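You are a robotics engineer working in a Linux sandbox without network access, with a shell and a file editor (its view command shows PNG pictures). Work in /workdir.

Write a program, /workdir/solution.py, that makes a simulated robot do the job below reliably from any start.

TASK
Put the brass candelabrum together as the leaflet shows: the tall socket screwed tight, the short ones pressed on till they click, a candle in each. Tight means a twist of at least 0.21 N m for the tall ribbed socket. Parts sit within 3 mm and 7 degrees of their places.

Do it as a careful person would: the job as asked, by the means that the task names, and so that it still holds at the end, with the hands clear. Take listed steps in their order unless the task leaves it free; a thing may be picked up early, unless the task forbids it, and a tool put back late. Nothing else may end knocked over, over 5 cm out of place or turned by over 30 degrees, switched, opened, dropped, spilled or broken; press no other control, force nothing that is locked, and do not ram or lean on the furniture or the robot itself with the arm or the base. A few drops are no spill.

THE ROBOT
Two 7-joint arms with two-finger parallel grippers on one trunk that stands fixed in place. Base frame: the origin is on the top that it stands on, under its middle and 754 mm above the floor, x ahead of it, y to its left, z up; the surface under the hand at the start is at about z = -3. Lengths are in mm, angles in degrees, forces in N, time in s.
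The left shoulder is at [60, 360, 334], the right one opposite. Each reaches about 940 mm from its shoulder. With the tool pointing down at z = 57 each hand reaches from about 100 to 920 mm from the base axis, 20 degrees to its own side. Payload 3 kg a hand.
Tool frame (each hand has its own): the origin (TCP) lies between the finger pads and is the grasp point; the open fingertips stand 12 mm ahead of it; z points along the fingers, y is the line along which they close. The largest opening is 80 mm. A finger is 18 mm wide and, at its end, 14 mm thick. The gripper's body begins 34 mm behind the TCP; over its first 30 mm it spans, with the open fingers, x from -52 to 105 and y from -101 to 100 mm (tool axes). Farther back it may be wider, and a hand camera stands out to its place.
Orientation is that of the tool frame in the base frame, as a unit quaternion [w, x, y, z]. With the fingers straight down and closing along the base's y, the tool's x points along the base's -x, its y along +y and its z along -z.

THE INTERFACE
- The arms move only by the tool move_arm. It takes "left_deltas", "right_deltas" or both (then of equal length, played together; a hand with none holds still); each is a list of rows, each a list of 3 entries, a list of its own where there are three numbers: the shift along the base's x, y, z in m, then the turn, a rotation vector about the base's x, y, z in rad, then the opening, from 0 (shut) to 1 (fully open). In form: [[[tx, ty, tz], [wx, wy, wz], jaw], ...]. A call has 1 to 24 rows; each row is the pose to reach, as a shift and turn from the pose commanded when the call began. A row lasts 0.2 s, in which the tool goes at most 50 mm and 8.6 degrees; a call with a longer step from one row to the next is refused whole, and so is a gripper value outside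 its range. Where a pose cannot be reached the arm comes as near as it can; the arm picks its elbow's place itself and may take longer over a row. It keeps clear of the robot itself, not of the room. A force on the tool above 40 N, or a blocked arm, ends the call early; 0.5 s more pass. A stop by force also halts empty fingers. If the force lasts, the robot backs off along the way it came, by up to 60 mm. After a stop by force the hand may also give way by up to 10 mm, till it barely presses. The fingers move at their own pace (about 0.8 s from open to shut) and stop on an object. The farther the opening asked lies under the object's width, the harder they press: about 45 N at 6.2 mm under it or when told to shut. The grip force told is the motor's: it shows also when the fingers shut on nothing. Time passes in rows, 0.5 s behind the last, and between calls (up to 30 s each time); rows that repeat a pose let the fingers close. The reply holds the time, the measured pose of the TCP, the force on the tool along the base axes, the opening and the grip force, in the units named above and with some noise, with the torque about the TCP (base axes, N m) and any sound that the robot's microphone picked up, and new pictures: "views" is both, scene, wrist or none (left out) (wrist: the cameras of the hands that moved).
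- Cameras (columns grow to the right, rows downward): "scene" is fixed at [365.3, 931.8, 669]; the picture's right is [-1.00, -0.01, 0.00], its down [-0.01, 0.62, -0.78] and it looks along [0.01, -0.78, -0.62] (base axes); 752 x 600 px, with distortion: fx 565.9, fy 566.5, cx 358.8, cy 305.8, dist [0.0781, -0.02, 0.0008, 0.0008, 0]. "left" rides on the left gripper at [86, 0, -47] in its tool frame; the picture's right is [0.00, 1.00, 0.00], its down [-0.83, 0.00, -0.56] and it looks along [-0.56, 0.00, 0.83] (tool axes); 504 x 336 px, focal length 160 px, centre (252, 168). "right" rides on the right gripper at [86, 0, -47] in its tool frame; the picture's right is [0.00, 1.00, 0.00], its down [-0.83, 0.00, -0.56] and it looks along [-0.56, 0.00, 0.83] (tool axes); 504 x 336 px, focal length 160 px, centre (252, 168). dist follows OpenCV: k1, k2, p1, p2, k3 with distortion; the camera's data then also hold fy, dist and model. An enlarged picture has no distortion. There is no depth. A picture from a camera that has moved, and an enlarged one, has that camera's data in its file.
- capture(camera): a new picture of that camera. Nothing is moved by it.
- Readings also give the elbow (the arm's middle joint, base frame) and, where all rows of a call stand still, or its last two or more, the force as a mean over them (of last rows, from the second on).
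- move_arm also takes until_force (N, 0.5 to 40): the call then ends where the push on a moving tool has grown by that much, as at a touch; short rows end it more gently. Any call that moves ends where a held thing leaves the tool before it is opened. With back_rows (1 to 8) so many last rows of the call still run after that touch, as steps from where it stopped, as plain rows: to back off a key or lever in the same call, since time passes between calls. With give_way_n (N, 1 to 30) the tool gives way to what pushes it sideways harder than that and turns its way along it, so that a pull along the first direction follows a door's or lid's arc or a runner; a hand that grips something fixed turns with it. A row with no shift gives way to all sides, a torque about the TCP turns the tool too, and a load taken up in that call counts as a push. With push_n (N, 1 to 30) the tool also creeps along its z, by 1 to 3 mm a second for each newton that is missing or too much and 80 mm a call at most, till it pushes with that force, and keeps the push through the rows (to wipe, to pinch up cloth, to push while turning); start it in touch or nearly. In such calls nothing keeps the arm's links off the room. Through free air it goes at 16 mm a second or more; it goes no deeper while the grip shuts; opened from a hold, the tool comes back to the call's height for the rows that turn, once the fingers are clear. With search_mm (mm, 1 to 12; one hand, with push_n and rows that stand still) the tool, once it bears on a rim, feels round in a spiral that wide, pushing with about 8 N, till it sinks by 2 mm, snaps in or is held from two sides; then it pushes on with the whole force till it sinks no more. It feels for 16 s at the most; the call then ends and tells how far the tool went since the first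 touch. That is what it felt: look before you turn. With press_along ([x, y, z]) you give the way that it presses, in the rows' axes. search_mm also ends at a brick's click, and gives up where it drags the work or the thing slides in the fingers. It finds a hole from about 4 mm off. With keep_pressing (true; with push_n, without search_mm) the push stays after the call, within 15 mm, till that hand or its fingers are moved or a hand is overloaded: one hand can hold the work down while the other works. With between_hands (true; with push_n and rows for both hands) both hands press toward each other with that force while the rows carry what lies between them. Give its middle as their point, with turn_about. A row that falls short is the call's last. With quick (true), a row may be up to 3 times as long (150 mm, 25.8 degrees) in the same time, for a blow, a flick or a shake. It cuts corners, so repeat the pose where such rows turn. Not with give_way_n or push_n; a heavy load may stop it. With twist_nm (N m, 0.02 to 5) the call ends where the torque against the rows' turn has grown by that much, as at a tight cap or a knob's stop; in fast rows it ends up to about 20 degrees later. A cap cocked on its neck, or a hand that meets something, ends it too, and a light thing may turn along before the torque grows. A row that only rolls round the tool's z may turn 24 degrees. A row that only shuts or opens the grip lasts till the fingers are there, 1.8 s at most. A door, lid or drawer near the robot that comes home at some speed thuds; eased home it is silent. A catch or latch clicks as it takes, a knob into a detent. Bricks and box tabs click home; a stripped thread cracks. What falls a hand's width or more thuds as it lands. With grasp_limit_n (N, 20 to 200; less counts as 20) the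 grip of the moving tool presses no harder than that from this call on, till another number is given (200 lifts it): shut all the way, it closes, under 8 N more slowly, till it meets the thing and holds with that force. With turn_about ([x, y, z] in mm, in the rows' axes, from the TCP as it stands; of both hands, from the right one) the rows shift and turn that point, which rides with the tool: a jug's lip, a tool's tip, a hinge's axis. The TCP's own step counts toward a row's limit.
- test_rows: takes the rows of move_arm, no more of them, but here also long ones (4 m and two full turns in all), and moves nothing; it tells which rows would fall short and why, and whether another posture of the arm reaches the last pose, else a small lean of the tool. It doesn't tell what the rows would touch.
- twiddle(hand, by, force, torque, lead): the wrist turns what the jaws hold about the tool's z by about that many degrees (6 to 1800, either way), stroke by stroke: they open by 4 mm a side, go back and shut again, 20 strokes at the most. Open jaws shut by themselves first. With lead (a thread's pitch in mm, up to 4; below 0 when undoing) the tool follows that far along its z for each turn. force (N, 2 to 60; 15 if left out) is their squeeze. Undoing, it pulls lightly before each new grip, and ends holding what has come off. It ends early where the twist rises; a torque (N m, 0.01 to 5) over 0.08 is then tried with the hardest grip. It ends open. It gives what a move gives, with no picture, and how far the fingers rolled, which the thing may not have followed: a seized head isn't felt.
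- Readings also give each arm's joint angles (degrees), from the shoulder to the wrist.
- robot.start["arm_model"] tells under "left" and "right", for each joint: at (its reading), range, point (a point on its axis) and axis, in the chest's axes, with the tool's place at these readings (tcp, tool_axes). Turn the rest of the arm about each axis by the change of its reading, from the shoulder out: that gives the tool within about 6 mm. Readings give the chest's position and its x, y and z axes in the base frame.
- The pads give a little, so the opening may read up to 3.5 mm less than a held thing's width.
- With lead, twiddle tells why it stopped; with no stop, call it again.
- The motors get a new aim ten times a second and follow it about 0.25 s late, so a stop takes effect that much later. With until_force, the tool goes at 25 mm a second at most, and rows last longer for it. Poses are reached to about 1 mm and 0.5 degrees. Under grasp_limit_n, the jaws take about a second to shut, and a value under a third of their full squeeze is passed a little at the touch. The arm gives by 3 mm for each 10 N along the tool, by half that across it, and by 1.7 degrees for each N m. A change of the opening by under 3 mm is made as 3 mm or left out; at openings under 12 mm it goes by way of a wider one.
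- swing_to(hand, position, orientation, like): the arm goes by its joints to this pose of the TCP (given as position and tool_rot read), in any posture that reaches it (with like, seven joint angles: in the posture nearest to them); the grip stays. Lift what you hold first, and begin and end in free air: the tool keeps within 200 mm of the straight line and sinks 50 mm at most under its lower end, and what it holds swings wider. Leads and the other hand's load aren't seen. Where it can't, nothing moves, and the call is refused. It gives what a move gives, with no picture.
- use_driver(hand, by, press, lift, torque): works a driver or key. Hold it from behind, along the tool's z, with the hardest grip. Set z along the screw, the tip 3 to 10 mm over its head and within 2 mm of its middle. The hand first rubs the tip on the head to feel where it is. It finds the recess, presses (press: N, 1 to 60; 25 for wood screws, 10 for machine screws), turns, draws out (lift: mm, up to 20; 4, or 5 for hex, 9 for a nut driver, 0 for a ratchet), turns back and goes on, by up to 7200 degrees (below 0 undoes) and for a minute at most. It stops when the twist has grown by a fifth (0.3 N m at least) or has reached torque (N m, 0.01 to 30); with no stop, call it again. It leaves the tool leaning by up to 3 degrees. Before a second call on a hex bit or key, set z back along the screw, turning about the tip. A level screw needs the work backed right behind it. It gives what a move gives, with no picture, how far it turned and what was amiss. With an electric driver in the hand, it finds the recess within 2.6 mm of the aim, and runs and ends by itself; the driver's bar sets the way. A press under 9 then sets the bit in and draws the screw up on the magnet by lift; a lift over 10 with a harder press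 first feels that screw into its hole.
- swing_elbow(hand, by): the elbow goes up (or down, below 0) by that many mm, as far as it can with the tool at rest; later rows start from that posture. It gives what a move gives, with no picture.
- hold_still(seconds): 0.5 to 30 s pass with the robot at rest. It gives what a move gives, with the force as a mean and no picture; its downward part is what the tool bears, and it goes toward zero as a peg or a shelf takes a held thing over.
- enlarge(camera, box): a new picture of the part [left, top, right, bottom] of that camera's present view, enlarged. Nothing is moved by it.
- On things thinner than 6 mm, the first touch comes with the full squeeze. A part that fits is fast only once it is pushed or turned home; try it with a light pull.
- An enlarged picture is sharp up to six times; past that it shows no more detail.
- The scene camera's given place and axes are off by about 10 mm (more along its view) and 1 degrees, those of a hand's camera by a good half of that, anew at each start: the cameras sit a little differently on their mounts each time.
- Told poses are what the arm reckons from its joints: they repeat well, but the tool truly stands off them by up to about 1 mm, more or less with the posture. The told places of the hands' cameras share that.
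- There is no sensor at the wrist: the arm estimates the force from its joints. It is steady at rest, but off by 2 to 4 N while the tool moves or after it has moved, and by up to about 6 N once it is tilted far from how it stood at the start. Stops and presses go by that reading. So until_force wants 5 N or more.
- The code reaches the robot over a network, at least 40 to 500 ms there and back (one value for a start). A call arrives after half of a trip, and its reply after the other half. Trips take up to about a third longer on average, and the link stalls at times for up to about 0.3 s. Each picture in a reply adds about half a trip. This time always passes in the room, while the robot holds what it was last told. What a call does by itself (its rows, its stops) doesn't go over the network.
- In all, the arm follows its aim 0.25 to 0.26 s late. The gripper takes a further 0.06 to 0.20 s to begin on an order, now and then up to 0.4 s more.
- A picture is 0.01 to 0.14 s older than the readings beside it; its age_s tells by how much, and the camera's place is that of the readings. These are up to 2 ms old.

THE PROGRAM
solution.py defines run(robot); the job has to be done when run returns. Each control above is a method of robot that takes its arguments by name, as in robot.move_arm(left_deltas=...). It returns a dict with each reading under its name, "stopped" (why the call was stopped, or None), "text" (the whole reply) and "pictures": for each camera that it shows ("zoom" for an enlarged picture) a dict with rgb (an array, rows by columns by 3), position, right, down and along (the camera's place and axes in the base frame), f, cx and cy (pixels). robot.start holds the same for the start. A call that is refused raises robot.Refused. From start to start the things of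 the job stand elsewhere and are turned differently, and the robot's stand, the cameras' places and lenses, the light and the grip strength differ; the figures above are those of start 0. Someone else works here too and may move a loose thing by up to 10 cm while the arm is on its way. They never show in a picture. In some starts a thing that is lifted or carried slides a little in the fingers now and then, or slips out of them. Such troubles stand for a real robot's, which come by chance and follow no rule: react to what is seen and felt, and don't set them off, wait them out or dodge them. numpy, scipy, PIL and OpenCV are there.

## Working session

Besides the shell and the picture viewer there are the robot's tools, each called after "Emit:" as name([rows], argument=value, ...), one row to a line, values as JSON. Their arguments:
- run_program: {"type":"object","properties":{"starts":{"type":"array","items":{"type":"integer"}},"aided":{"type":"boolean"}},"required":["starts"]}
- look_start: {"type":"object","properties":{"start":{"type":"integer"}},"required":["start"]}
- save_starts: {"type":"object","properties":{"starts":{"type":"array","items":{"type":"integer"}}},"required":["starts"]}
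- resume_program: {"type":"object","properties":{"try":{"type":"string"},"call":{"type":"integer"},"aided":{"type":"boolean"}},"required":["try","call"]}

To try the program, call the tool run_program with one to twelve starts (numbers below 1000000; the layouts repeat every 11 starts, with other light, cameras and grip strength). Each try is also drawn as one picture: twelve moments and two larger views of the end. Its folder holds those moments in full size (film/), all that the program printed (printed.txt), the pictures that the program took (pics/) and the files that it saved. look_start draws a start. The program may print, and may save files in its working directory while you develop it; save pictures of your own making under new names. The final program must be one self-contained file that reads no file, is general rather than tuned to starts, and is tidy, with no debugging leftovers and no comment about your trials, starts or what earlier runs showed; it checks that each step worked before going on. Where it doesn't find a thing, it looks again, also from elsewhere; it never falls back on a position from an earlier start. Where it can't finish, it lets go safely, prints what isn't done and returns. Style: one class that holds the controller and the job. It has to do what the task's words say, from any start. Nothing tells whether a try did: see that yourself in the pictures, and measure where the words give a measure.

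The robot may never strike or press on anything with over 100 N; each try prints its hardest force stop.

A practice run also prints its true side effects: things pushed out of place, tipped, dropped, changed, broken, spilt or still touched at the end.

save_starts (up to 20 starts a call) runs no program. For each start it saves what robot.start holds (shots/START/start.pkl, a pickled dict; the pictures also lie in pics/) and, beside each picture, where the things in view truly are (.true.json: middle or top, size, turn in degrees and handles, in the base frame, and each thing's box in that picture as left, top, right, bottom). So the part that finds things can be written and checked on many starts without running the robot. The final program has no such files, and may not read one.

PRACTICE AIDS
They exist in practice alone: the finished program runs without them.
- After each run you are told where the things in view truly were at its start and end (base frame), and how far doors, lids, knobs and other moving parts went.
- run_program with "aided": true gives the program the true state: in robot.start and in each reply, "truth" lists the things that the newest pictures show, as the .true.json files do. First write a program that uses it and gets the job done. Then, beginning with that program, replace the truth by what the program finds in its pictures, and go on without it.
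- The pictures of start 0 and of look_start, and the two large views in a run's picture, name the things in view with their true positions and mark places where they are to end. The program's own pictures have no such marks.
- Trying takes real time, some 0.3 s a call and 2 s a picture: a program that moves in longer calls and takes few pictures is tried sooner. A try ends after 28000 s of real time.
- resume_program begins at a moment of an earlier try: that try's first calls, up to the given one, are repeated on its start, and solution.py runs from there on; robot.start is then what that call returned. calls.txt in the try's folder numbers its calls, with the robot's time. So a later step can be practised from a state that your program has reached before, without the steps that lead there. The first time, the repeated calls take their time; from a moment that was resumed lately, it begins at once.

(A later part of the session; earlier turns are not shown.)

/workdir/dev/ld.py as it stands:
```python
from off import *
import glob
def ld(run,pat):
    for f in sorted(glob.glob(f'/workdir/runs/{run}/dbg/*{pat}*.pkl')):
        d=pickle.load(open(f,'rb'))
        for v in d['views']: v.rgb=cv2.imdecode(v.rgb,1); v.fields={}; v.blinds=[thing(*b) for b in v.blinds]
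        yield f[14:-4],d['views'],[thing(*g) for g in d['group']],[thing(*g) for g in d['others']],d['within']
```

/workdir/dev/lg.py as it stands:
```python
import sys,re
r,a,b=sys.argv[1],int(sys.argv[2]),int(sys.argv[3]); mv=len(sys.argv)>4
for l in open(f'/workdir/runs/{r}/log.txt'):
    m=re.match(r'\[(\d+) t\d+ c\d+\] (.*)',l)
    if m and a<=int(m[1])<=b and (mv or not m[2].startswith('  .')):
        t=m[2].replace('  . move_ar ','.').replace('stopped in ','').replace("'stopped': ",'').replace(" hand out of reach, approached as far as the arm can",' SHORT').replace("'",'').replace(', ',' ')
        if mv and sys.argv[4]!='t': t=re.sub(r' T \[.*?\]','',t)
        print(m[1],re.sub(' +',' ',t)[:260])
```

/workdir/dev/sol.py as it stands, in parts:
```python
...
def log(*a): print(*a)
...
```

View /workdir/runs/067_start78/film.png

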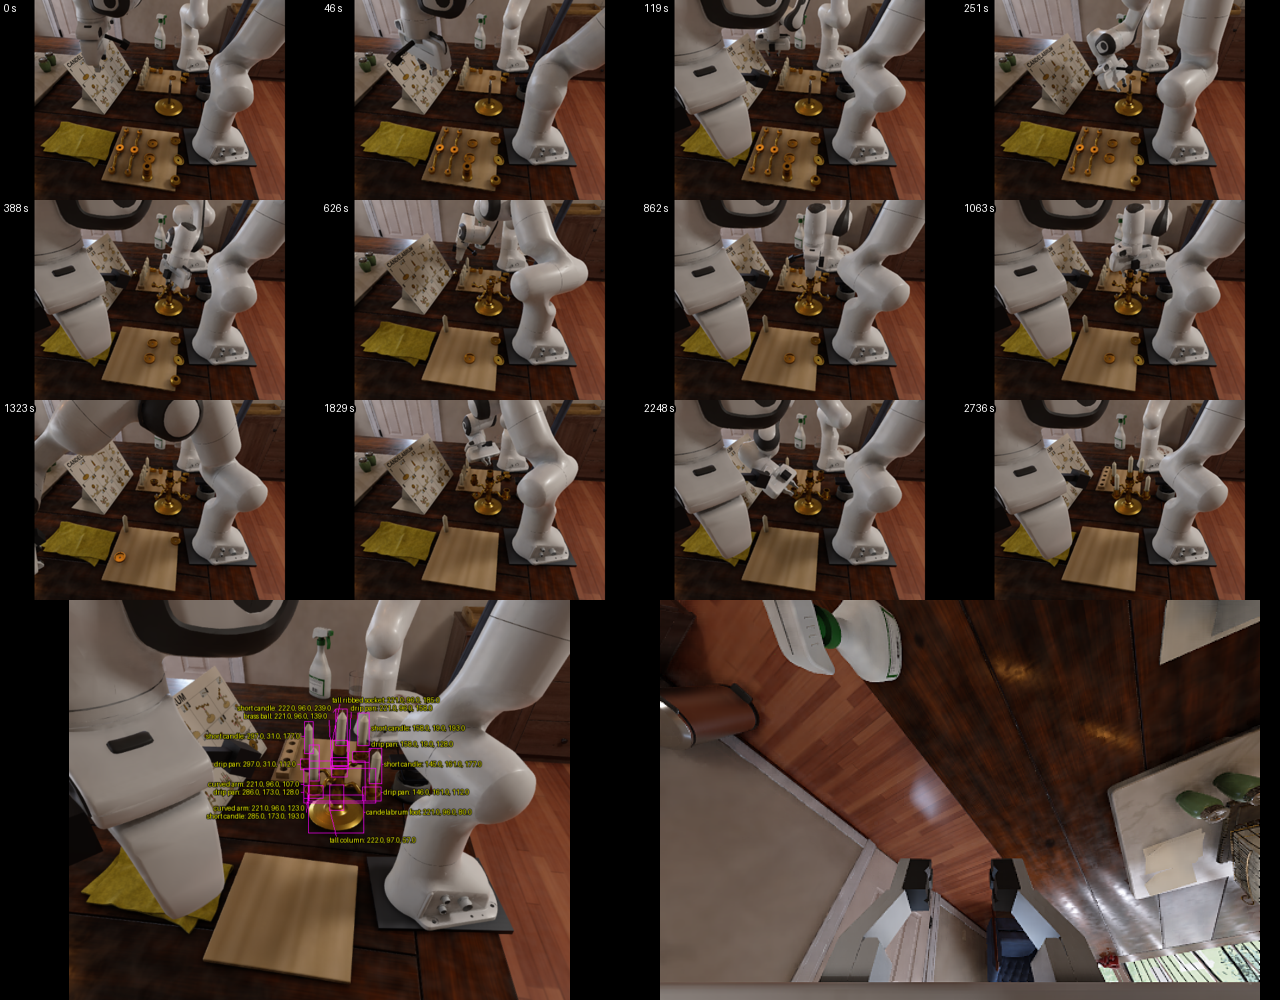

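```bash
cd /workdir && grep -n "twiddle\|twists\|TROUBLE\|check tall\|foot " runs/067_start78/log.txt | cut -c1-330 | head -40
```

```text
324:[379 t775 c176]   . twiddle r 0 {'by': 540, 'force': 12, 'torque': 0.252, 'lead': 1.25} [216.7, 102.1, 206.9] F [-0.6, -0.7, 0.1] T [0.14, -0.24, 0.01] o 45.9 0.1 [ 40   1  31 138  -1  41 -58] {'fingers rolled': '540.0', 'strokes': '5'}
326:[381 t818 c176]   . twiddle r 0 {'by': 540, 'force': 12, 'torque': 0.252, 'lead': 1.25} [217.0, 101.7, 202.9] F [-0.7, -0.2, -1.7] T [0.12, -0.01, -0.02] o 45.9 0.0 [ 37   1  34 139   0  40 -58] {'fingers rolled': '540.0', 'strokes': '5'}
328:[383 t857 c176]   . twiddle r 0 {'by': 540, 'force': 12, 'torque': 0.252, 'lead': 1.25} [216.5, 105.2, 205.7] F [0.0, 12.1, -1.1] T [0.04, -0.12, 0.04] o 44.3 0.0 [ 35   1  36 138  -2  41 -98] {'stopped': 'the twist at the wrist rose to the torque asked for', 'fingers rolled': '358.0', 'strokes': '5'}
339:[393 t874 c176] twists [0.09 0.23 0.13 0.25 0.26 0.29 0.35] 0.04
364:[421 t924 c176] check tall socket 0.29 [ 1.66 -0.89 -1.03  2.7   0.2  -0.01]
371:[433 t947 c177] check tall socket 0.35 [-0.28 -4.25  0.57 -1.5   2.97 -0.04]
376:[442 t958 c177] check tall socket 0.71 [ 3.79 -5.88 -0.16 -0.13 -0.09 -0.  ]
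382:[452 t970 c177] check tall socket 0.32 [-1.38 -1.97  0.19  0.99  3.66 -0.02]
383:[452 t970 c177] TROUBLE the tall socket does not sit in its place
392:[480 t997 c178] foot 0.40 [ 4.53 -5.74 -1.07]
406:[516 t1063 c181]   . twiddle r 0 {'by': 540, 'force': 12, 'torque': 0.252, 'lead': 1.25} [221.1, 95.6, 203.1] F [-0.7, -0.3, -1.5] T [0.05, -0.23, 0.02] o 45.9 0.1 [ 34   0  37 140   0  40 -44] {'stopped': 'the twist at the wrist rose to the torque asked for', 'fingers rolled': '2.0', 'strokes': '2'}
416:[525 t1077 c181] twists [0.   0.41 0.46 0.45 0.54 0.59 0.49] 0.06
422:[534 t1088 c181] check tall socket 0.72 [-0.96 -1.26  1.41  0.2  -0.15 -0.  ]
519:[648 t1302 c213] TROUBLE the pan is not where it was
595:[740 t1455 c238] TROUBLE the pan is not where it was
768:[958 t1833 c272] TROUBLE the short socket is not where it was
```

```bash
cd /workdir && python3 dev/lg.py 067_start78 385 452 | cut -c1-250
```

```text
393 twists [0.09 0.23 0.13 0.25 0.26 0.29 0.35] 0.04
421 check tall socket 0.29 [ 1.66 -0.89 -1.03 2.7 0.2 -0.01]
433 check tall socket 0.35 [-0.28 -4.25 0.57 -1.5 2.97 -0.04]
442 check tall socket 0.71 [ 3.79 -5.88 -0.16 -0.13 -0.09 -0. ]
452 check tall socket 0.32 [-1.38 -1.97 0.19 0.99 3.66 -0.02]
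452 TROUBLE the tall socket does not sit in its place
452 ===== trouble
```

```bash
cd /workdir && sed -n 318,363p runs/067_start78/log.txt | cut -c1-260; grep -n "40 N\|limit" runs/067_start78/log.txt | cut -c1-300
```

```text
[372 t722 c176]   . move_ar r 24  [444.5, -8.6, 326.0] F [-1.0, 0.5, -1.4] T [0.01, -0.07, 0.04] o 37.5 0.1 [ 33  -4  10 125  -1  59 -46] 
[373 t725 c176]   . move_ar r 8  [254.9, 134.8, 287.7] F [-0.3, 0.5, -0.1] T [0.1, -0.1, 0.15] o 37.5 0.2 [ 46   0  23 125   0  55 -62] 
[375 t729 c176]   . move_ar r 6 {'until_force': 12} [217.9, 102.3, 242.9] F [-0.4, 0.0, 0.9] T [0.2, -0.12, 0.08] o 37.5 0.0 [ 47  -4  24 137   3  47 -61] 
[376 t729 c176] refit [ 0.01 -0.76  0.09  0.03 -0.36 -0.  ]
[377 t731 c176]   . move_ar r 1  [216.5, 102.2, 242.9] F [0.0, 0.2, 0.0] T [0.17, -0.05, 0.1] o 37.5 0.1 [ 47  -4  24 137   2  46 -60] 
[378 t734 c176]   . move_ar r 9 {'until_force': 8} [217.1, 101.0, 208.7] F [-1.4, 0.3, -1.7] T [0.19, -0.08, 0.13] o 37.5 0.0 [ 47   0  25 138   0  41 -59] 
[379 t775 c176]   . twiddle r 0 {'by': 540, 'force': 12, 'torque': 0.252, 'lead': 1.25} [216.7, 102.1, 206.9] F [-0.6, -0.7, 0.1] T [0.14, -0.24, 0.01] o 45.9 0.1 [ 40   1  31 138  -1  41 -58] {'fingers rolled': '540.0', 'strokes': '5'}
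[380 t776 c176]   . move_ar r 1  [217.7, 101.0, 205.8] F [-0.9, 0.0, -0.8] T [0.05, -0.19, 0.04] o 45.9 0.0 [ 40   1  31 139   0  41 -59] 
[381 t818 c176]   . twiddle r 0 {'by': 540, 'force': 12, 'torque': 0.252, 'lead': 1.25} [217.0, 101.7, 202.9] F [-0.7, -0.2, -1.7] T [0.12, -0.01, -0.02] o 45.9 0.0 [ 37   1  34 139   0  40 -58] {'fingers rolled': '540.0', 'strokes': '5'}
[382 t819 c176]   . move_ar r 2  [216.8, 100.6, 206.3] F [-1.1, -0.3, -1.3] T [0.13, -0.13, 0.08] o 45.9 0.0 [ 37   1  34 138  -1  41 -57] 
[383 t857 c176]   . twiddle r 0 {'by': 540, 'force': 12, 'torque': 0.252, 'lead': 1.25} [216.5, 105.2, 205.7] F [0.0, 12.1, -1.1] T [0.04, -0.12, 0.04] o 44.3 0.0 [ 35   1  36 138  -2  41 -98] {'stopped': 'the twist at the wrist rose to the torque asked for', 
[384 t858 c176]   . move_ar r 3  [215.7, 101.5, 206.7] F [-2.9, 13.8, 1.2] T [-0.15, -0.23, 0.05] o 44.3 0.0 [ 35   0  36 139  -1  41 -99] 
[385 t860 c176]   . move_ar r 3  [215.8, 100.3, 204.9] F [-3.4, 11.2, 0.1] T [-0.2, -0.13, 0.09] o 29.8 38.7 [ 35   1  36 139  -1  41 -99] 
[386 t862 c176]   . move_ar r 3  [216.4, 100.4, 205.0] F [-0.6, 10.5, -0.2] T [-0.18, -0.14, 0.23] o 29.8 39.1 [ 35   1  36 139  -1  41 -98] 
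[387 t863 c176]   . move_ar r 3  [217.2, 100.0, 205.1] F [2.5, 10.5, -0.5] T [0.01, -0.11, 0.13] o 29.8 38.9 [ 35   1  36 139  -1  41 -98] 
[388 t865 c176]   . move_ar r 3  [218.4, 100.5, 204.7] F [4.5, 9.6, -0.5] T [-0.16, -0.02, 0.25] o 29.8 39.3 [ 35   1  36 138  -1  41 -97] 
[389 t866 c176]   . move_ar r 3  [219.0, 99.1, 204.8] F [7.7, 5.6, -0.1] T [-0.3, 0.07, 0.26] o 29.8 39.0 [ 35   1  36 139  -1  41 -96] 
[390 t868 c176]   . move_ar r 3  [219.6, 98.7, 204.7] F [9.2, 4.4, -0.4] T [-0.04, 0.05, 0.29] o 29.8 39.6 [ 35   1  36 139  -1  41 -95] 
[391 t869 c176]   . move_ar r 3  [219.8, 97.6, 204.7] F [8.8, 4.3, -0.2] T [-0.37, -0.1, 0.35] o 29.8 39.0 [ 35   1  36 139  -1  41 -94] 
[392 t871 c176]   . move_ar r 3  [220.4, 100.7, 204.8] F [2.1, 10.9, -2.9] T [-0.03, -0.14, 0.07] o 38.4 0.0 [ 35   1  36 138  -1  41 -94] 
[393 t874 c176]   . move_ar r 6 {'push_n': 12, 'press_along': [0.0, 0.0, 1.0]} [220.2, 99.0, 205.5] F [2.5, 8.1, -12.2] T [0.34, -0.12, 0.04] o 38.8 0.3 [ 35   0  36 139  -1  41 -94] 
[393 t874 c176] twists [0.09 0.23 0.13 0.25 0.26 0.29 0.35] 0.04
[394 t876 c176]   . move_ar r 6 {'push_n': 12, 'press_along': [0.0, 0.0, 1.0]} [220.3, 99.0, 205.4] F [2.4, 8.1, -12.4] T [0.33, -0.13, 0.04] o 38.8 0.0 [ 35   0  36 139  -1  41 -94] 
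[395 t878 c176]   . move_ar r 6 {'push_n': 12, 'press_along': [0.0, 0.0, 1.0]} [220.5, 99.5, 205.3] F [2.7, 8.0, -12.3] T [0.32, -0.11, 0.07] o 38.8 0.0 [ 35   1  36 139  -1  41 -94] 
[396 t880 c176]   . move_ar r 6 {'push_n': 12, 'press_along': [0.0, 0.0, 1.0]} [220.5, 99.5, 205.2] F [2.7, 8.0, -12.4] T [0.33, -0.12, 0.06] o 38.8 0.1 [ 35   1  36 139  -1  41 -94] 
[397 t882 c176]   . move_ar r 6 {'push_n': 12, 'press_along': [0.0, 0.0, 1.0]} [220.5, 99.5, 205.2] F [2.5, 7.8, -12.4] T [0.36, -0.13, 0.06] o 38.8 0.0 [ 35   1  36 139  -1  41 -94] 
[398 t884 c176]   . move_ar r 6 {'push_n': 12, 'press_along': [0.0, 0.0, 1.0]} [220.5, 99.5, 205.2] F [2.5, 7.9, -12.6] T [0.35, -0.13, 0.06] o 38.8 0.1 [ 35   1  36 139  -1  41 -94] 
[399 t886 c176]   . move_ar r 6 {'push_n': 12, 'press_along': [0.0, 0.0, 1.0]} [220.4, 99.2, 205.3] F [2.6, 7.9, -12.3] T [0.33, -0.18, 0.07] o 38.8 0.1 [ 35   1  36 139  -1  41 -94] 
[400 t888 c176]   . move_ar r 6 {'push_n': 12, 'press_along': [0.0, 0.0, 1.0]} [220.4, 99.2, 205.2] F [2.7, 7.7, -12.4] T [0.36, -0.17, 0.07] o 38.8 0.0 [ 35   1  36 139  -1  41 -94] 
[401 t890 c176]   . move_ar r 6 {'push_n': 12, 'press_along': [0.0, 0.0, 1.0]} [220.4, 99.2, 205.2] F [2.6, 7.6, -12.5] T [0.35, -0.18, 0.07] o 38.8 0.0 [ 35   1  36 139  -1  41 -94] 
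[402 t892 c176]   . move_ar r 6 {'push_n': 12, 'press_along': [0.0, 0.0, 1.0]} [220.3, 99.3, 205.2] F [4.4, 6.6, -12.1] T [0.37, -0.16, 0.11] o 38.8 0.1 [ 35   1  36 139  -1  41 -94] 
[403 t894 c176]   . move_ar r 6 {'push_n': 12, 'press_along': [0.0, 0.0, 1.0]} [220.3, 99.3, 205.2] F [4.4, 6.7, -12.1] T [0.37, -0.15, 0.11] o 38.8 0.0 [ 35   1  36 139  -1  41 -94] 
[404 t896 c176]   . move_ar r 6 {'push_n': 12, 'press_along': [0.0, 0.0, 1.0]} [220.3, 99.3, 205.2] F [4.5, 6.6, -12.2] T [0.38, -0.16, 0.1] o 38.8 0.2 [ 35   1  36 139  -1  41 -94] 
[405 t898 c176]   . move_ar r 6 {'push_n': 12, 'press_along': [0.0, 0.0, 1.0]} [220.3, 99.2, 205.2] F [4.7, 6.6, -12.0] T [0.36, -0.15, 0.09] o 38.8 0.2 [ 35   1  36 139  -1  41 -94] 
[406 t900 c176]   . move_ar r 6 {'push_n': 12, 'press_along': [0.0, 0.0, 1.0]} [220.3, 99.2, 205.1] F [4.8, 6.6, -12.2] T [0.36, -0.14, 0.07] o 38.8 0.0 [ 35   1  36 139  -1  41 -94] 
[407 t903 c176]   . move_ar r 6 {'push_n': 12, 'press_along': [0.0, 0.0, 1.0]} [220.4, 99.2, 205.1] F [4.6, 6.5, -12.2] T [0.38, -0.17, 0.09] o 38.8 0.0 [ 35   1  36 139  -1  41 -94] 
[408 t905 c176]   . move_ar r 6 {'push_n': 12, 'press_along': [0.0, 0.0, 1.0]} [220.4, 99.2, 205.1] F [4.8, 6.4, -12.4] T [0.38, -0.16, 0.08] o 38.8 0.0 [ 35   1  36 139  -1  41 -94] 
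[409 t907 c176]   . move_ar r 6 {'push_n': 12, 'press_along': [0.0, 0.0, 1.0]} [220.4, 99.1, 205.1] F [5.0, 6.2, -12.2] T [0.4, -0.15, 0.06] o 38.8 0.1 [ 35   1  36 139  -1  41 -94] 
[410 t909 c176]   . move_ar r 6 {'push_n': 12, 'press_along': [0.0, 0.0, 1.0]} [220.4, 99.0, 205.1] F [4.7, 6.5, -12.0] T [0.38, -0.17, 0.08] o 38.8 0.1 [ 35   0  36 139  -1  41 -94] 
[411 t911 c176]   . move_ar r 6 {'push_n': 12, 'press_along': [0.0, 0.0, 1.0]} [220.4, 99.0, 205.1] F [4.7, 6.6, -12.1] T [0.39, -0.15, 0.09] o 38.8 0.1 [ 35   0  36 139  -1  41 -94] 
[412 t913 c176]   . move_ar r 6 {'push_n': 12, 'press_along': [0.0, 0.0, 1.0]} [220.4, 99.0, 205.0] F [4.8, 6.6, -12.1] T [0.38, -0.16, 0.08] o 38.8 0.1 [ 35   0  36 139  -1  41 -94] 
[413 t915 c176]   . move_ar r 6 {'push_n': 12, 'press_along': [0.0, 0.0, 1.0]} [219.7, 98.3, 213.1] F [0.1, -0.3, -0.8] T [0.16, -0.11, -0.01] o 39.7 0.1 [ 35  -1  36 138   0  42 -95] 
[414 t917 c176]   . move_ar r 6 {'push_n': 12, 'press_along': [0.0, 0.0, 1.0]} [219.6, 97.8, 237.2] F [0.1, 0.6, -0.5] T [0.13, -0.15, 0.07] o 39.7 0.0 [ 35  -4  36 137   3  46 -97] 
[416 t919 c176]   . move_ar r 3  [211.5, 67.1, 237.4] F [-0.4, 0.3, 0.2] T [0.08, -0.15, 0.19] o 39.7 0.1 [  36  -10   35  143    8   45 -101] 
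[419 t922 c176]   . move_ar r 6  [228.1, 129.1, 236.7] F [-1.7, 1.2, -1.4] T [-0.05, -0.27, 0.16] o 39.7 0.0 [ 35   2  36 131  -2  47 -93] 
[421 t924 c176]   . move_ar r 3  [219.6, 97.1, 237.8] F [-1.0, -1.0, 1.3] T [0.26, -0.21, 0.08] o 39.7 0.0 [ 35  -4  36 138   3  46 -97] 
150:[181 t324 c119]   . move_ar r 4 {'search_mm': 4, 'push_n': 8, 'press_along': [0, 0, -1]} [217.4, 101.2, 132.4] F [-0.1, 1.7, -4.1] T [-0.06, -0.18, 0.08] o 31.9 39.2 [ 24  12  45 146  14  15 -64] {'stopped': 'stopped in row 4 (right hand): the force on the tool passed its limit at 40 N (the read
```

```bash
cd /workdir && sed -n 135,160p runs/067_start78/log.txt | cut -c1-700
```

```text
[164 t293 c118]   . move_ar r 3  [376.8, 395.7, 37.4] F [-1.5, 0.3, -4.1] T [0.2, -0.2, 0.03] o 31.9 38.9 [ 63  68   8  59 -16  39  20] 
[164 t293 c118] bring 15.3 [218.89 101.86 137.74] [-0.13  0.23 -0.96] [ 0.49 -0.83 -0.26]
[166 t297 c118]   . move_ar r 13  [263.0, 126.4, 240.2] F [1.0, 2.4, -3.3] T [-0.18, 0.09, 0.13] o 31.9 39.3 [ 18   0  48 136  20  37 -70] 
[168 t302 c118]   . move_ar r 6 {'until_force': 12} [218.2, 102.8, 195.0] F [0.5, 0.4, -3.5] T [0.14, 0.06, 0.1] o 31.9 38.9 [ 20   0  50 144  26  28 -72] 
[170 t303 c118]   . move_ar r 3  [190.8, 86.0, 194.6] F [-0.1, 0.8, -2.7] T [-0.05, -0.12, 0.1] o 31.9 39.2 [ 23  -6  51 148  34  29 -76] 
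[173 t307 c118]   . move_ar r 6  [245.9, 119.2, 195.4] F [-0.1, 2.2, -4.0] T [-0.01, -0.13, 0.12] o 31.9 39.2 [ 20   5  48 140  19  28 -70] 
[175 t309 c118]   . move_ar r 3  [217.7, 102.5, 195.1] F [-0.5, 2.2, -4.4] T [0.05, -0.1, 0.1] o 31.9 38.8 [ 21   0  50 144  26  29 -72] 
[177 t309 c119] grip [0.63 0.59 0.5 ] [ 0.3  -0.03 -0.16  0.13 -0.03 -0.09]
[177 t309 c119] aim 0.74 [-0.29 -1.17  0.19]
[177 t309 c119] aim 0.84 [-0.26 -1.26  0.24]
[178 t312 c119]   . move_ar r 2  [217.6, 100.7, 189.4] F [-0.8, 2.5, -3.5] T [0.0, -0.18, 0.1] o 31.9 38.8 [ 21   0  50 145  26  28 -72] 
[179 t313 c119]   . move_ar r 4  [217.8, 101.2, 185.2] F [-1.5, 2.0, -2.3] T [0.05, -0.22, 0.1] o 31.9 39.0 [ 21   1  49 145  25  27 -71] 
[179 t313 c119] off [-0.1   0.62 47.3  -0.12 -0.03 -0.09]
[180 t317 c119]   . move_ar r 24 {'until_force': 7} [218.2, 100.9, 159.8] F [-1.4, 0.3, -2.8] T [-0.02, -0.3, 0.09] o 31.9 39.2 [ 22   7  48 146  19  22 -68] {'stopped': 'stopped in row 15 (right hand): touch'}
[180 t317 c119] end [ 0.3   0.32 21.9  -0.12 -0.03 -0.09]
[181 t324 c119]   . move_ar r 4 {'search_mm': 4, 'push_n': 8, 'press_along': [0, 0, -1]} [217.4, 101.2, 132.4] F [-0.1, 1.7, -4.1] T [-0.06, -0.18, 0.08] o 31.9 39.2 [ 24  12  45 146  14  15 -64] {'stopped': 'stopped in row 4 (right hand): the force on the tool passed its limit at 40 N (the readings are from after the stop)', 'the right tool went since the first touch': '[-0.4, 0.2, 0.3]'}
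[182 t326 c119]   . move_ar r 3  [217.4, 101.2, 132.4] F [-0.6, 1.0, -1.4] T [0.01, -0.24, 0.04] o 40.9 0.0 [ 24  12  45 146  14  15 -64] 
[183 t328 c119]   . move_ar r 8  [225.1, 87.2, 190.0] F [-0.6, 1.6, -1.0] T [-0.05, -0.18, 0.15] o 40.9 0.0 [ 18  -2  51 147  30  28 -76] 
[185 t330 c119]   . move_ar r 3  [197.7, 70.6, 189.4] F [0.1, 1.3, -1.4] T [-0.09, -0.04, 0.09] o 40.9 0.0 [ 22  -8  51 151  38  28 -79] 
[188 t333 c119]   . move_ar r 6  [253.0, 103.4, 189.9] F [-1.3, 1.3, -1.1] T [-0.03, -0.18, -0.07] o 40.9 0.1 [ 17   4  49 142  21  28 -72] 
[190 t336 c119]   . move_ar r 3  [224.8, 87.0, 190.8] F [0.3, 1.4, -0.9] T [-0.06, -0.09, -0.01] o 40.9 0.1 [ 19  -2  51 147  30  27 -76] 
[190 t336 c126] check arm 0.56 [-0.61 -0.75 -0.71  0.17 -0.14 -0.68]
[190 t336 c126] ===== arm
[190 t336 c126] plan arm right 12.6 [438.72 386.02  17.76] z [ 0.14  0.21 -0.97] x [-0.54 -0.8  -0.26] lean 15 to [217.67 102.66 127.78] [0. 0. 1.]
[192 t347 c127]   . move_ar r 13  [464.5, 335.9, 120.5] F [0.2, 1.2, -1.2] T [-0.07, -0.04, 0.16] o 40.9 0.1 [56 54  6 71 -9 40  8] 
[194 t352 c127]   . move_ar r 6 {'until_force': 12} [430.0, 372.2, 76.7] F [-0.7, 2.0, -0.5] T [-0.06, -0.17, 0.07] o 40.9 0.1 [ 60  63   5  62 -10  41  12] 
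```

```bash
cd /workdir && grep -h "search_mm" runs/06[17]_start*/log.txt runs/059_start*/log.txt | cut -c1-420; echo; grep -h "twists" runs/067_start*/log.txt
```

```text
[249 t380 c149]   . move_ar r 4 {'search_mm': 4, 'push_n': 8, 'press_along': [0, 0, -1]} [211.7, 97.6, 167.1] F [-1.4, 3.2, -1.2] T [-0.22, 0.21, -0.01] o 31.0 37.9 [-25 -22  95 148 -72   3 114] {'stopped': 'stopped in row 4 (right hand): it sank and bears again, or is held from two sides', 'the right tool went since the first touch': '[3.7, 1.6, -7.6]'}
[269 t414 c150]   . move_ar r 4 {'search_mm': 4, 'push_n': 8, 'press_along': [0, 0, -1]} [222.0, 103.7, 161.7] F [0.5, 2.3, -4.4] T [-0.23, 0.25, 0.33] o 31.0 38.0 [   3   38   64  120  -12   67 -131] {'stopped': 'stopped in row 4 (right hand): it sank and bears again, or is held from two sides', 'the right tool went since the first touch': '[0.0, -1.1, -3.4]'}
[288 t441 c151]   . move_ar r 4 {'search_mm': 4, 'push_n': 8, 'press_along': [0, 0, -1]} [221.0, 103.5, 161.7] F [2.7, -0.4, -4.1] T [-0.11, 0.37, 0.18] o 31.0 37.7 [  27   23   38  120    8   67 -145] {'stopped': 'stopped in row 4 (right hand): it sank and bears again, or is held from two sides', 'the right tool went since the first touch': '[-1.0, -0.9, -0.9]'}
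[199 t313 c151]   . move_ar r 4 {'search_mm': 4, 'push_n': 8, 'press_along': [0, 0, -1]} [295.5, 114.5, 130.9] F [-0.2, -0.2, -2.6] T [0.15, 0.23, -0.08] o 31.0 28.4 [ 61  15   4 133 -31  31 100] {'stopped': 'stopped in row 4 (right hand): it sank and bears again, or is held from two sides', 'the right tool went since the first touch': '[0.0, 0.1, -26.3]'}
[1629 t2663 c366]   . move_ar l 4 {'search_mm': 4, 'push_n': 8, 'press_along': [0, 0, -1]} [373.5, 52.9, 230.0] F [0.7, 1.0, 5.5] T [0.39, -0.37, -0.05] o 20.1 28.0 [ 40 -10   5 147  -2  42  58] {'the left tool went since the first touch': '[-0.2, -0.5, -2.3]'}
[196 t290 c106]   . move_ar r 4 {'search_mm': 4, 'push_n': 8, 'press_along': [0, 0, -1]} [377.3, 102.6, 132.8] F [0.9, 0.1, -3.1] T [0.24, 0.37, -0.21] o 31.8 28.5 [ 32  19  22 133  11  18 -54] {'stopped': 'stopped in row 4 (right hand): it sank and bears again, or is held from two sides', 'the right tool went since the first touch': '[-0.2, -0.6, 0.0]'}
[181 t324 c119]   . move_ar r 4 {'search_mm': 4, 'push_n': 8, 'press_along': [0, 0, -1]} [217.4, 101.2, 132.4] F [-0.1, 1.7, -4.1] T [-0.06, -0.18, 0.08] o 31.9 39.2 [ 24  12  45 146  14  15 -64] {'stopped': 'stopped in row 4 (right hand): the force on the tool passed its limit at 40 N (the readings are from after the stop)', 'the right tool went since the first touch': '[-0.4, 0.2, 0.3]'}
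[203 t333 c116]   . move_ar r 4 {'search_mm': 4, 'push_n': 8, 'press_along': [0, 0, -1]} [231.0, 89.9, 172.8] F [-1.5, -0.3, -0.5] T [-0.09, -0.01, -0.02] o 31.1 41.7 [ 57   2   7 148 -74  12  94] {'stopped': 'stopped in row 4 (right hand): it sank and bears again, or is held from two sides', 'the right tool went since the first touch': '[5.0, 3.8, -16.0]'}
[1260 t2174 c316]   . move_ar l 4 {'search_mm': 4, 'push_n': 8, 'press_along': [0, 0, -1]} [236.1, 4.6, 232.2] F [2.4, 1.4, 8.4] T [0.1, -0.29, -0.09] o 19.7 35.1 [ 56 -17   8 153   5  45  42] {'the left tool went since the first touch': '[-0.6, -0.3, -2.0]'}
[230 t374 c126]   . move_ar r 4 {'search_mm': 4, 'push_n': 8, 'press_along': [0, 0, -1]} [249.7, 137.9, 137.3] F [-1.9, 2.6, -3.8] T [-0.24, -0.13, -0.06] o 32.0 30.7 [ 37  15  30 140  -6  12 -19] {'stopped': 'stopped in row 4 (right hand): it sank and bears again, or is held from two sides', 'the right tool went since the first touch': '[-0.2, -0.5, 0.0]'}
[149 t254 c78]   . move_ar r 4 {'search_mm': 4, 'push_n': 8, 'press_along': [0, 0, -1]} [226.3, -8.0, 131.3] F [0.3, 2.3, -1.7] T [-0.15, 0.14, -0.08] o 32.0 38.2 [  24   -4   42  158    5   24 -120] {'stopped': 'stopped in row 4 (right hand): it sank and bears again, or is held from two sides', 'the right tool went since the first touch': '[-0.2, -0.3, 0.0]'}
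[506 t772 c152]   . move_ar l 4 {'search_mm': 4, 'push_n': 8, 'press_along': [0, 0, -1]} [265.9, 107.0, 213.4] F [-0.2, 1.2, 4.3] T [-0.54, -0.37, 0.3] o 29.2 23.1 [ 28   5  17 133   7  92   8] {'stopped': 'stopped in row 4 (left hand): it sank and bears again, or is held from two sides', 'the left tool went since the first touch': '[1.5, -0.3, -5.6]'}

[381 t667 c130] twists [-0.04 -0.06  0.22  0.29  0.23  0.25  0.31] -0.16
[393 t874 c176] twists [0.09 0.23 0.13 0.25 0.26 0.29 0.35] 0.04
[525 t1077 c181] twists [0.   0.41 0.46 0.45 0.54 0.59 0.49] 0.06
[449 t812 c146] twists [0.08 0.57 0.48 0.52 0.53 0.49 0.53] 0.03
[380 t794 c134] twists [-0.21  0.08  0.12  0.23  0.35  0.27  0.43] 0.0
[457 t844 c165] twists [-0.11  0.25  0.27  0.36  0.32  0.35  0.34] -0.16
[384 t697 c127] twists [-0.02  0.39  0.53  0.36  0.47  0.49  0.59] 0.04
[492 t858 c153] twists [-0.02  0.17  0.03  0.16  0.29  0.27  0.32] -0.08
[377 t753 c141] twists [-0.14  0.15  0.15  0.21  0.22  0.26  0.3 ] -0.15
[429 t678 c128] twists [-0.17  0.08  0.23  0.3   0.31  0.31  0.24] -0.11
[356 t721 c132] twists [0.05 0.39 0.4  0.5  0.51 0.47 0.6 ] 0.19
[615 t1168 c176] twists [-0.01  0.31  0.37  0.36  0.43  0.44  0.4 ] -0.12
```

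```bash
cd /workdir && python3 - <<'E'
import re,glob,numpy as np
S=[]
for f in sorted(glob.glob('runs/0[56]*_start*/log.txt')):
    for l in open(f):
        if '] coarse [' in l:
            S.append([float(x) for x in re.findall(r'\((?:np.float64\()?(-?[0-9.]+)\)?, array',l)]); break
S=np.array(S); print(len(S), S.min(0), np.median(S,0), S.max(0))
E
ls dev; cat dev/st.py; grep -n "TROUBLE" -B8 runs/067_start87/log.txt | sed -n 1,12p | cut -c1-260
```

```text
39 [0.48402927 0.59723443 0.40777065] [0.64717337 0.69159964 0.4655326 ] [0.81334674 0.75589319 0.5525084 ]
cal.py
cal2.py
cal3.py
data.py
dbg.py
dv.py
ed.py
fing.py
h1.py
ikid.py
ld.py
lg.py
meas.py
off.py
orth.py
p1.py
p2.py
pp.py
pv.py
q1.py
q2.py
q3.py
q4.py
q5.py
q6.py
sl.sh
sol.py
st.py
t1.py
t10.py
t2.py
t20.py
t21.py
t22.py
t23.py
t24.py
t25.py
t26.py
t27.py
t28.py
t29.py
t3.py
t4.py
t5.py
t6.py
t7.py
t8.py
t9.py
t_survey.py
t_x.py
top.py
top2.py
tr.sh
u1.py
u2.py
u3.py
u4.py
var.py
why.py
x.py
from ld import *
import re
class Dry:
    class Refused(Exception): pass
    def test_rows(s,**k): return {'text':''}
def state(run,n):
    d=pickle.load(open(f'/workdir/runs/{run}/state/{n:04d}.pkl','rb'))
    a=Assembler.__new__(Assembler); vars(a).update(d); a.robot=Dry()
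    for i in a.things(): i.form=SHAPES[i.kind]
    a.rack = next(i for i in a.fixtures if i.kind == 'rack')
    for arm in a.arms: vars(arm).setdefault('trail', [])
    return a
def moves(run):
    out={}
    for l in open(f'/workdir/runs/{run}/log.txt'):
        m=re.match(r'\[(\d+) .*?\]   \. \S+ (\w) \d+ (\{.*?\} )? ?(\[[^\]]*\]) F .* o (\S+) \S+ \[([^\]]*)\]',l)
        if m: out[int(m[1])]=(m[2],np.array(eval(m[4])),float(m[5]),np.array(m[6].split(),float))
    return out
def posed(a,mv):
    arm=a.arms[mv[0]=='r']; p=kinematics(arm.model,mv[3][None])[2][0]; p[:3,3]=mv[1]; return arm,p
def put(a,mv):
    arm,p=posed(a,mv); arm.pose=p; arm.joints=mv[3]; arm.opening=arm.jaw=mv[2]; return arm
import json
from PIL import Image
def pics(run):
    r='/workdir/runs/'+run
    e=[int(l.split()[0]) for l in open(r+'/calls.txt') if l.split()[-1]=='enlarge']
    F=sorted(glob.glob(r+'/pics/*zoom.png'),key=lambda f:int(os.path.basename(f).split('_')[0]))
    return dict(zip(e[len(e)-len(F):],F))
def getview(a,run,n,pano=False,off=0):
    P=pics(run); M=moves(run); arm=put(a,M[max(k for k in M if k<n+off)])
    rd=lambda k: np.array(Image.open(P[k]).convert('RGB'))
    d=json.load(open(P[n][:-4]+'.json')); d['rgb']=np.vstack([np.hstack([rd(n+3*j+i) for i in range(3)]) for j in range(2)]) if pano else rd(n)
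    return a.view(arm,d)
def draw(view,items,col=(255,0,255)):
    im=np.clip(view.rgb*1.2,0,255).astype(np.uint8)
    for item in items:
        p=visible_edges(item,view,(),3)[0]; u,v,ok=project(view,p)
        for x,y in zip(u[ok],v[ok]): cv2.circle(im,(int(x),int(y)),1,col,-1)
    return im
562-[619 t1176 c202] plan short socket right 1.8 [177.   181.4  170.41] z [-0.21  0.   -0.98] x [ 0.98 -0.   -0.21] lean -12 to [183.53 181.45 116.81] [-0.01 -0.    1.  ]
563-[619 t1176 c203] plan short socket right 2.3 [181.67 187.5  170.41] z [-0.05  0.2  -0.98] x [ 0.25 -0.94 -0.21] lean -12 to [183.53 181.45 116.81] [-0.01 -0.    1.  ]
564-[619 t1176 c204] plan short socket right 2.6 [183.31 187.71 170.41] z [ 0.    0.21 -0.98] x [-0.   -0.98 -0.21] lean -12 to [183.53 181.45 116.81] [-0.01 -0.    1.  ]
565-[619 t1176 c205] plan short socket right 3.2 [177.   181.4  170.41] z [-0.21  0.   -0.98] x [-0.98  0.    0.21] lean 12 to [183.53 181.45 116.81] [-0.01 -0.    1.  ]
566-[619 t1176 c206] plan short socket right 3.8 [177.21 183.04 170.41] z [-0.2   0.05 -0.98] x [-0.94  0.25  0.21] lean 12 to [183.53 181.45 116.81] [-0.01 -0.    1.  ]
567-[619 t1176 c207] plan short socket right 3.8 [177.21 179.77 170.41] z [-0.2  -0.05 -0.98] x [ 0.94  0.25 -0.21] lean -12 to [183.53 181.45 116.81] [-0.01 -0.    1.  ]
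568-[619 t1176 c207] plan short socket right 5.1 [177.21 179.77 170.41] z [-0.2  -0.05 -0.98] x [-0.94 -0.25  0.21] lean 12 to [183.53 181.45 116.81] [-0.01 -0.    1.  ]
569-[619 t1176 c208] plan short socket right 5.3 [183.31 187.71 170.41] z [ 0.    0.21 -0.98] x [0.   0.98 0.21] lean 12 to [183.53 181.45 116.81] [-0.01 -0.    1.  ]
570:[619 t1176 c209] TROUBLE the short socket cannot be reached on its seat
--
685-[804 t1455 c229]   . move_ar l 8 {'until_force': 5} [169.4, -107.4, 24.8] F [-1.2, 2.8, 0.8] T [-0.24, -0.17, 0.07] o 40.0 25.1 [  49   29   22  137  -34   19 -153] {'stopped': 'stopped in row 7 (left hand): touch'}
686-[804 t1455 c229] down [ 0.21 -0.26  0.33 -0.01  0.2   0.33]
```

```bash
cd /workdir && grep -n "" runs/067_start87/log.txt | sed -n 395,425p | cut -c1-250; echo ...; grep -c "^\[619" runs/067_start87/log.txt;  grep -n "^\[61[0-9]" runs/067_start87/log.txt | head -16 | cut -c1-250; sed -n 571,600p runs/067_start87/log.txt | cut -c1-250
```

```text
395:[446 t881 c167]   . move_ar r 4  [151.1, 177.4, 166.4] F [1.6, 0.3, -0.3] T [0.08, 0.17, 0.16] o 50.8 0.1 [ 39  18  41 128 -18  40  -3] 
396:[449 t884 c167]   . move_ar r 8  [214.9, 184.0, 166.4] F [1.0, 0.3, -0.3] T [0.11, 0.15, 0.11] o 50.8 0.1 [ 36  21  39 123 -19  42  -9] 
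397:[451 t886 c167]   . move_ar r 4  [183.6, 180.2, 141.7] F [2.3, -0.7, -1.3] T [0.16, 0.05, 0.14] o 50.8 0.1 [ 39  22  38 126 -22  38  -4] 
398:[451 t886 c167] check pan 0.81 [-0.81 -2.28 -0.04 -0.33  0.05  0.  ]
399:[451 t886 c167] ===== pan
400:[451 t886 c168] plan pan left 10.7 [ 97.87 -64.81  17.53] z [-0.42  0.   -0.91] x [-0.91  0.    0.42] lean 25 to [338.75  55.57 107.68] [ 0. -0.  1.]
401:[452 t888 c168]   . swing_e r 0 {'by': 200} [183.5, 180.2, 141.5] F [2.5, -0.9, -1.6] T [0.16, 0.05, 0.02] o 50.8 0.1 [ 51  20  26 126 -14  37  -9] {'right hand out of reach, approached as far as the arm can': 'row 1'}
402:[454 t894 c168]   . move_ar r 24  [571.1, -198.1, 355.3] F [1.4, -2.1, -0.6] T [0.2, 0.26, 0.07] o 50.8 0.0 [ 16  -2   3 118  -6  66  -6] 
403:[455 t898 c168]   . move_ar r 16  [429.6, -660.4, 420.1] F [0.2, -0.9, -1.5] T [0.16, 0.1, 0.09] o 50.8 0.2 [ -9 -17 -27 122  -8  74   8] 
404:[457 t904 c168]   . move_ar l 24  [338.9, -55.5, 148.9] F [-1.1, 2.3, -0.1] T [-0.35, 0.12, -0.04] o 52.0 0.2 [ 26  13  26 133  19  43  42] 
405:[458 t907 c168]   . move_ar l 9  [126.4, -114.5, 78.9] F [-0.2, 2.2, 0.6] T [-0.44, -0.04, 0.18] o 52.0 0.1 [ 42  23  34 136  21  32  56] 
406:[460 t910 c168]   . move_ar l 6 {'until_force': 12} [108.0, -65.2, 38.3] F [-0.6, 1.9, 0.9] T [-0.31, 0.02, -0.03] o 52.0 0.1 [ 40  26  36 144  24  23  51] 
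407:[461 t910 c168] refit [ 1.01 -2.04 -0.23 -0.01 -0.    0.  ]
408:[462 t912 c168]   . move_ar l 1  [108.5, -65.8, 38.2] F [-0.5, 1.8, 0.8] T [-0.37, 0.03, -0.08] o 52.0 0.0 [ 40  26  36 144  24  24  51] 
409:[463 t914 c168]   . move_ar l 6 {'until_force': 8} [99.0, -67.9, 18.0] F [-0.4, 1.9, 0.5] T [-0.44, -0.24, 0.07] o 52.0 0.0 [ 42  30  34 143  23  20  52] 
410:[464 t915 c168]   . move_ar l 3  [98.9, -67.6, 17.5] F [-0.9, 2.1, -0.3] T [-0.32, -0.24, 0.08] o 43.0 25.3 [ 42  30  34 143  23  20  52] 
411:[465 t916 c168]   . move_ar l 3  [98.3, -67.4, 37.2] F [-0.2, 2.4, -1.1] T [-0.31, -0.03, -0.08] o 43.0 24.7 [ 41  26  36 144  25  22  52] 
412:[465 t916 c168] bring 1.6 [339.89  54.62 123.31] [-0.42  0.07 -0.91] [-0.89  0.15  0.42]
413:[467 t920 c169]   . move_ar l 11  [332.6, 5.9, 193.9] F [-0.9, 2.3, -0.1] T [-0.43, -0.06, 0.07] o 43.0 24.7 [ 20   6  27 132  14  63  29] 
414:[469 t924 c169]   . move_ar l 6 {'until_force': 12} [339.2, 54.2, 148.7] F [-0.3, 1.3, -0.7] T [-0.25, -0.15, 0.2] o 43.0 24.9 [ 18   8  25 138  12  57  25] 
415:[471 t926 c169]   . move_ar l 6  [348.0, 103.6, 173.6] F [-1.1, 1.3, -0.1] T [-0.4, -0.14, 0.15] o 43.0 24.9 [ 15   0  22 142  13  61  19] 
416:[474 t929 c169]   . move_ar l 12  [330.4, 3.9, 174.1] F [-0.1, 2.9, -0.2] T [-0.32, 0.04, 0.23] o 43.0 25.0 [ 21   9  27 132  13  61  30] 
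417:[476 t931 c169]   . move_ar l 5  [339.0, 54.8, 148.3] F [-0.9, 2.8, 0.8] T [-0.55, -0.2, 0.0] o 43.0 25.7 [ 18   7  25 138  12  57  25] 
418:[477 t931 c169] grip [0.89 0.85 0.85] [-0.06 -0.02 -0.03  0.02 -0.26  0.01]
419:[477 t931 c169] aim 0.84 [ 0.48 -1.27 -0.28]
420:[477 t931 c169] aim 0.92 [ 0.52 -1.26 -0.37]
421:[478 t933 c169]   . move_ar l 2  [340.8, 53.9, 144.3] F [-0.3, 2.6, -0.5] T [-0.35, -0.07, -0.11] o 43.0 24.9 [ 18   8  25 138  12  56  24] 
422:[479 t935 c169]   . move_ar l 5  [340.3, 54.2, 139.3] F [-1.1, 1.2, 0.5] T [-0.3, -0.01, -0.05] o 43.0 24.8 [ 18   9  24 138  12  56  24] 
423:[479 t935 c169] off [-0.24  0.1  16.36  0.04  0.41 -0.17]
424:[480 t938 c169]   . move_ar l 9 {'until_force': 7} [341.0, 54.2, 123.4] F [-0.6, 3.0, 1.3] T [-0.44, -0.16, 0.15] o 43.0 25.0 [ 18  11  24 139  12  53  25] {'stopped': 'stopped in row 9 (left hand): touch'}
425:[480 t938 c169] end [ 0.46  0.1   0.46 -0.23 -0.26  0.46]
...
27
534:[610 t1165 c191]   . move_ar r 3  [210.8, 164.7, 164.2] F [1.6, -1.0, -2.0] T [0.22, 0.13, -0.28] o 29.4 24.9 [  49   54   28   72    2  114 -153] 
535:[612 t1166 c191]   . move_ar r 3  [185.3, 184.2, 163.7] F [1.9, -1.7, -2.7] T [0.2, 0.32, -0.14] o 29.4 25.1 [  51   56   28   68    3  114 -150] 
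536:[614 t1166 c191] grip [0.91 0.57 0.59] [-0.84 -0.01  0.13  0.03 -0.2  -0.05]
537:[614 t1166 c191] aim 0.63 [-1.76 -2.13 -0.21]
538:[614 t1166 c191] aim 0.72 [-1.32 -1.23 -0.84]
539:[615 t1169 c192]   . move_ar r 2  [185.2, 184.1, 159.5] F [2.8, -0.9, -2.4] T [0.18, 0.41, -0.23] o 29.4 24.8 [  51   56   28   69    3  114 -150] 
540:[616 t1170 c192]   . move_ar r 6  [185.7, 183.9, 153.8] F [2.9, -0.2, -2.3] T [0.11, 0.38, -0.16] o 29.4 25.4 [  52   57   28   68    2  114 -150] 
541:[616 t1170 c192] off [ 0.43 -0.31 13.77 -0.09  0.17  0.21]
542:[617 t1172 c192]   . move_ar r 8 {'until_force': 7} [185.3, 183.8, 147.0] F [2.6, -0.2, -3.9] T [0.07, 0.26, -0.15] o 29.2 25.1 [  53   57   26   69    3  113 -151] {'stopped': 'stopped in row 6 (right hand): touch'}
543:[617 t1172 c192] end [ 0.03 -0.41  6.97  0.07 -0.32  0.14]
544:[618 t1174 c192]   . move_ar r 3  [185.3, 184.2, 147.7] F [2.6, -0.8, -0.2] T [0.19, 0.3, -0.22] o 38.2 0.1 [  53   57   26   69    3  113 -151] 
545:[619 t1176 c192]   . move_ar r 6  [207.1, 210.5, 167.8] F [2.2, -2.0, -0.6] T [0.04, 0.16, -0.07] o 38.2 0.0 [  56   65   26   50    2  123 -150] 
546:[619 t1176 c192] plan short socket right 2.4 [183.31 181.4  168.81] z [-0.  0. -1.] x [ 0.26 -0.97 -0.  ] lean 0 to [183.53 181.45 116.81] [-0.01 -0.    1.  ]
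547:[619 t1176 c193] plan short socket right 3.2 [183.31 181.4  168.81] z [-0.  0. -1.] x [ 0.97 -0.26 -0.  ] lean 0 to [183.53 181.45 116.81] [-0.01 -0.    1.  ]
548:[619 t1176 c193] plan short socket right 3.2 [183.31 181.4  168.81] z [ 0.  0. -1.] x [-0. -1. -0.] lean 0 to [183.53 181.45 116.81] [-0.01 -0.    1.  ]
549:[619 t1176 c194] plan short socket right 4.6 [183.31 181.4  168.81] z [-0. -0. -1.] x [ 0.  1. -0.] lean 0 to [183.53 181.45 116.81] [-0.01 -0.    1.  ]
[619 t1176 c209] ===== trouble
[620 t1195 c209]   . move_ar r 3  [207.3, 210.6, 168.0] F [2.2, -2.0, -0.6] T [0.04, 0.17, -0.09] o 46.2 0.0 [  56   65   26   50    2  123 -150] 
[621 t1197 c209]   . move_ar r 3  [217.1, 222.7, 177.6] F [1.0, -1.4, -0.1] T [0.15, 0.19, -0.14] o 46.2 0.0 [  63   76   20   24    6  136 -150] 
[622 t1197 c210]   . test {'right hand would fall short': 'row 1, 2, 3, 4 (row 1: the arm is stretched; short by 41.0 mm and 7.0 degrees; another posture of the arm reaches the last pose)'}
[623 t1197 c210]   . test {'right hand would fall short': 'row 1, 2, 3, 4 (row 1: the arm is stretched; short by 41.0 mm and 7.0 degrees; another posture of the arm reaches the last pose)'}
[624 t1197 c211]   . test {'right hand would fall short': 'row 1, 2, 3, 4, 5, 6, 7 (row 1: the arm is stretched; short by 5.0 mm and 0.0 degrees; no clear posture reaches the last pose from here; it does with the tool turned b
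[625 t1197 c211]   . test {'right hand would fall short': 'row 1, 2, 3, 4, 5, 6, 7 (row 1: the arm is stretched; short by 5.0 mm and 0.0 degrees; no clear posture reaches the last pose from here; it does with the tool turned b
[626 t1197 c211]   . test {'right hand would fall short': 'row 1, 2, 3, 4, 5, 6, 7 (row 1: the arm is stretched; short by 5.0 mm and 0.0 degrees; no clear posture reaches the last pose from here; it does with the tool turned b
[627 t1197 c211]   . test {'right hand would fall short': 'row 1, 2, 3, 4, 5, 6, 7 (row 1: the arm is stretched; short by 6.0 mm and 0.0 degrees; no clear posture reaches the last pose from here; it does with the tool turned b
[628 t1197 c211]   . test {'right hand would fall short': 'row 1, 2, 3, 4, 5, 6, 7 (row 1: the arm is stretched; short by 4.0 mm and 0.0 degrees; no clear posture reaches the last pose from here; it does with the tool turned b
[630 t1203 c211]   . move_ar r 7 {'until_force': 12} [232.2, 210.6, 192.5] F [2.0, -1.3, -1.4] T [0.06, 0.4, -0.23] o 46.2 0.1 [  56   68   26   40    1  130 -151] 
[632 t1208 c211]   . move_ar r 24  [618.1, -251.3, 365.0] F [0.8, -0.2, -1.3] T [-0.01, 0.09, 0.03] o 46.2 0.1 [ 19  19 -12  86   6 100 -66] 
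[633 t1213 c211]   . move_ar r 17  [430.4, -659.7, 419.8] F [1.6, -1.5, 0.1] T [0.25, 0.19, 0.18] o 46.2 0.1 [ -5 -18 -30 122  -9  74   8] 
[635 t1219 c211]   . move_ar l 24  [395.1, 190.8, 340.1] F [-1.2, 2.9, -0.3] T [-0.42, -0.13, 0.14] o 51.9 0.0 [  29  -25   -5  142    6   73 -114] 
[636 t1220 c211]   . move_ar l 6  [312.5, 119.2, 317.1] F [-1.0, 2.7, -1.2] T [-0.48, -0.22, 0.17] o 51.9 0.0 [  42  -27   -3  147    8   72 -144] 
[644 t1228 c211]   . move_ar l 24  [233.1, 97.8, 317.1] F [-1.7, 1.3, -0.2] T [-0.09, -0.21, -0.03] o 51.9 0.0 [ 13 -56  45 156  25  72  28] 
[645 t1230 c211]   . move_ar l 5  [216.5, 94.2, 317.4] F [-1.8, 1.0, -0.2] T [-0.18, -0.34, 0.16] o 51.9 0.1 [ 10 -68  51 158  34  75  60] 
[652 t1234 c211]   . swing_e l 0 {'by': 200} [216.8, 94.1, 317.7] F [-1.2, 1.4, 0.5] T [-0.3, -0.18, -0.03] o 51.9 0.0 [ 52 -45  15 160  -5  64  94] {'left hand out of reach, approached as far as the arm can': 'row 1'}
[654 t1240 c211]   . move_ar l 24  [297.1, -15.1, 342.8] F [-1.3, 2.1, -0.4] T [-0.36, -0.3, -0.02] o 51.9 0.1 [ 82 -14 -21 130  -8  73 -81] 
[655 t1243 c211]   . move_ar l 13  [365.8, -60.8, 317.9] F [-1.3, 2.3, 0.7] T [-0.33, -0.08, 0.07] o 51.9 0.0 [  79    5  -25  112    0   78 -187] 
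[661 t1243 c212] foot 0.41 [-0.33 -1.13  0.57]
[663 t1250 c212]   . move_ar l 18  [136.7, 98.7, 210.1] F [-0.9, 0.9, 1.9] T [-0.14, -0.18, 0.05] o 51.9 0.1 [ 89 -23  -5 160 -20  69 -23] 
[665 t1252 c212]   . move_ar l 3  [164.5, 82.8, 210.7] F [-0.5, 1.3, -0.4] T [-0.42, 0.05, 0.03] o 51.9 0.1 [ 87 -19  -7 157 -23  68 -26] 
[668 t1254 c212]   . move_ar l 6  [107.9, 114.9, 210.1] F [-0.6, 0.0, 1.5] T [-0.06, -0.07, 0.13] o 51.9 0.1 [ 91 -27  -2 164 -17  70 -21] 
[670 t1256 c212]   . move_ar l 3  [137.1, 98.6, 209.7] F [-0.8, 1.4, 0.4] T [-0.28, -0.17, 0.13] o 51.9 0.0 [ 88 -23  -4 160 -20  69 -24] 
[670 t1256 c212] check short socket 0.88 [-0.67 -2.39  5.92 -0.4  -0.15  0.  ]
[672 t1261 c213]   . move_ar l 18  [250.3, 68.3, 303.6] F [-0.7, 2.6, 0.0] T [-0.5, -0.2, -0.02] o 51.9 0.0 [ 103  -33  -42  145  -19   77 -164] 
[674 t1262 c213]   . move_ar l 3  [222.6, 52.3, 303.4] F [-1.5, 2.5, -0.2] T [-0.43, -0.18, -0.07] o 51.9 0.0 [ 104  -31  -39  145  -17   76 -162] 
[677 t1265 c213]   . move_ar l 6  [278.3, 84.4, 303.7] F [-1.4, 1.3, -0.1] T [-0.27, -0.17, -0.04] o 51.9 0.2 [ 101  -33  -44  144  -22   78 -167] 
[679 t1266 c213]   . move_ar l 3  [250.2, 68.5, 303.7] F [-0.9, 2.2, 0.2] T [-0.14, -0.23, 0.01] o 51.9 0.0 [ 103  -33  -42  145  -19   77 -165] 
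```

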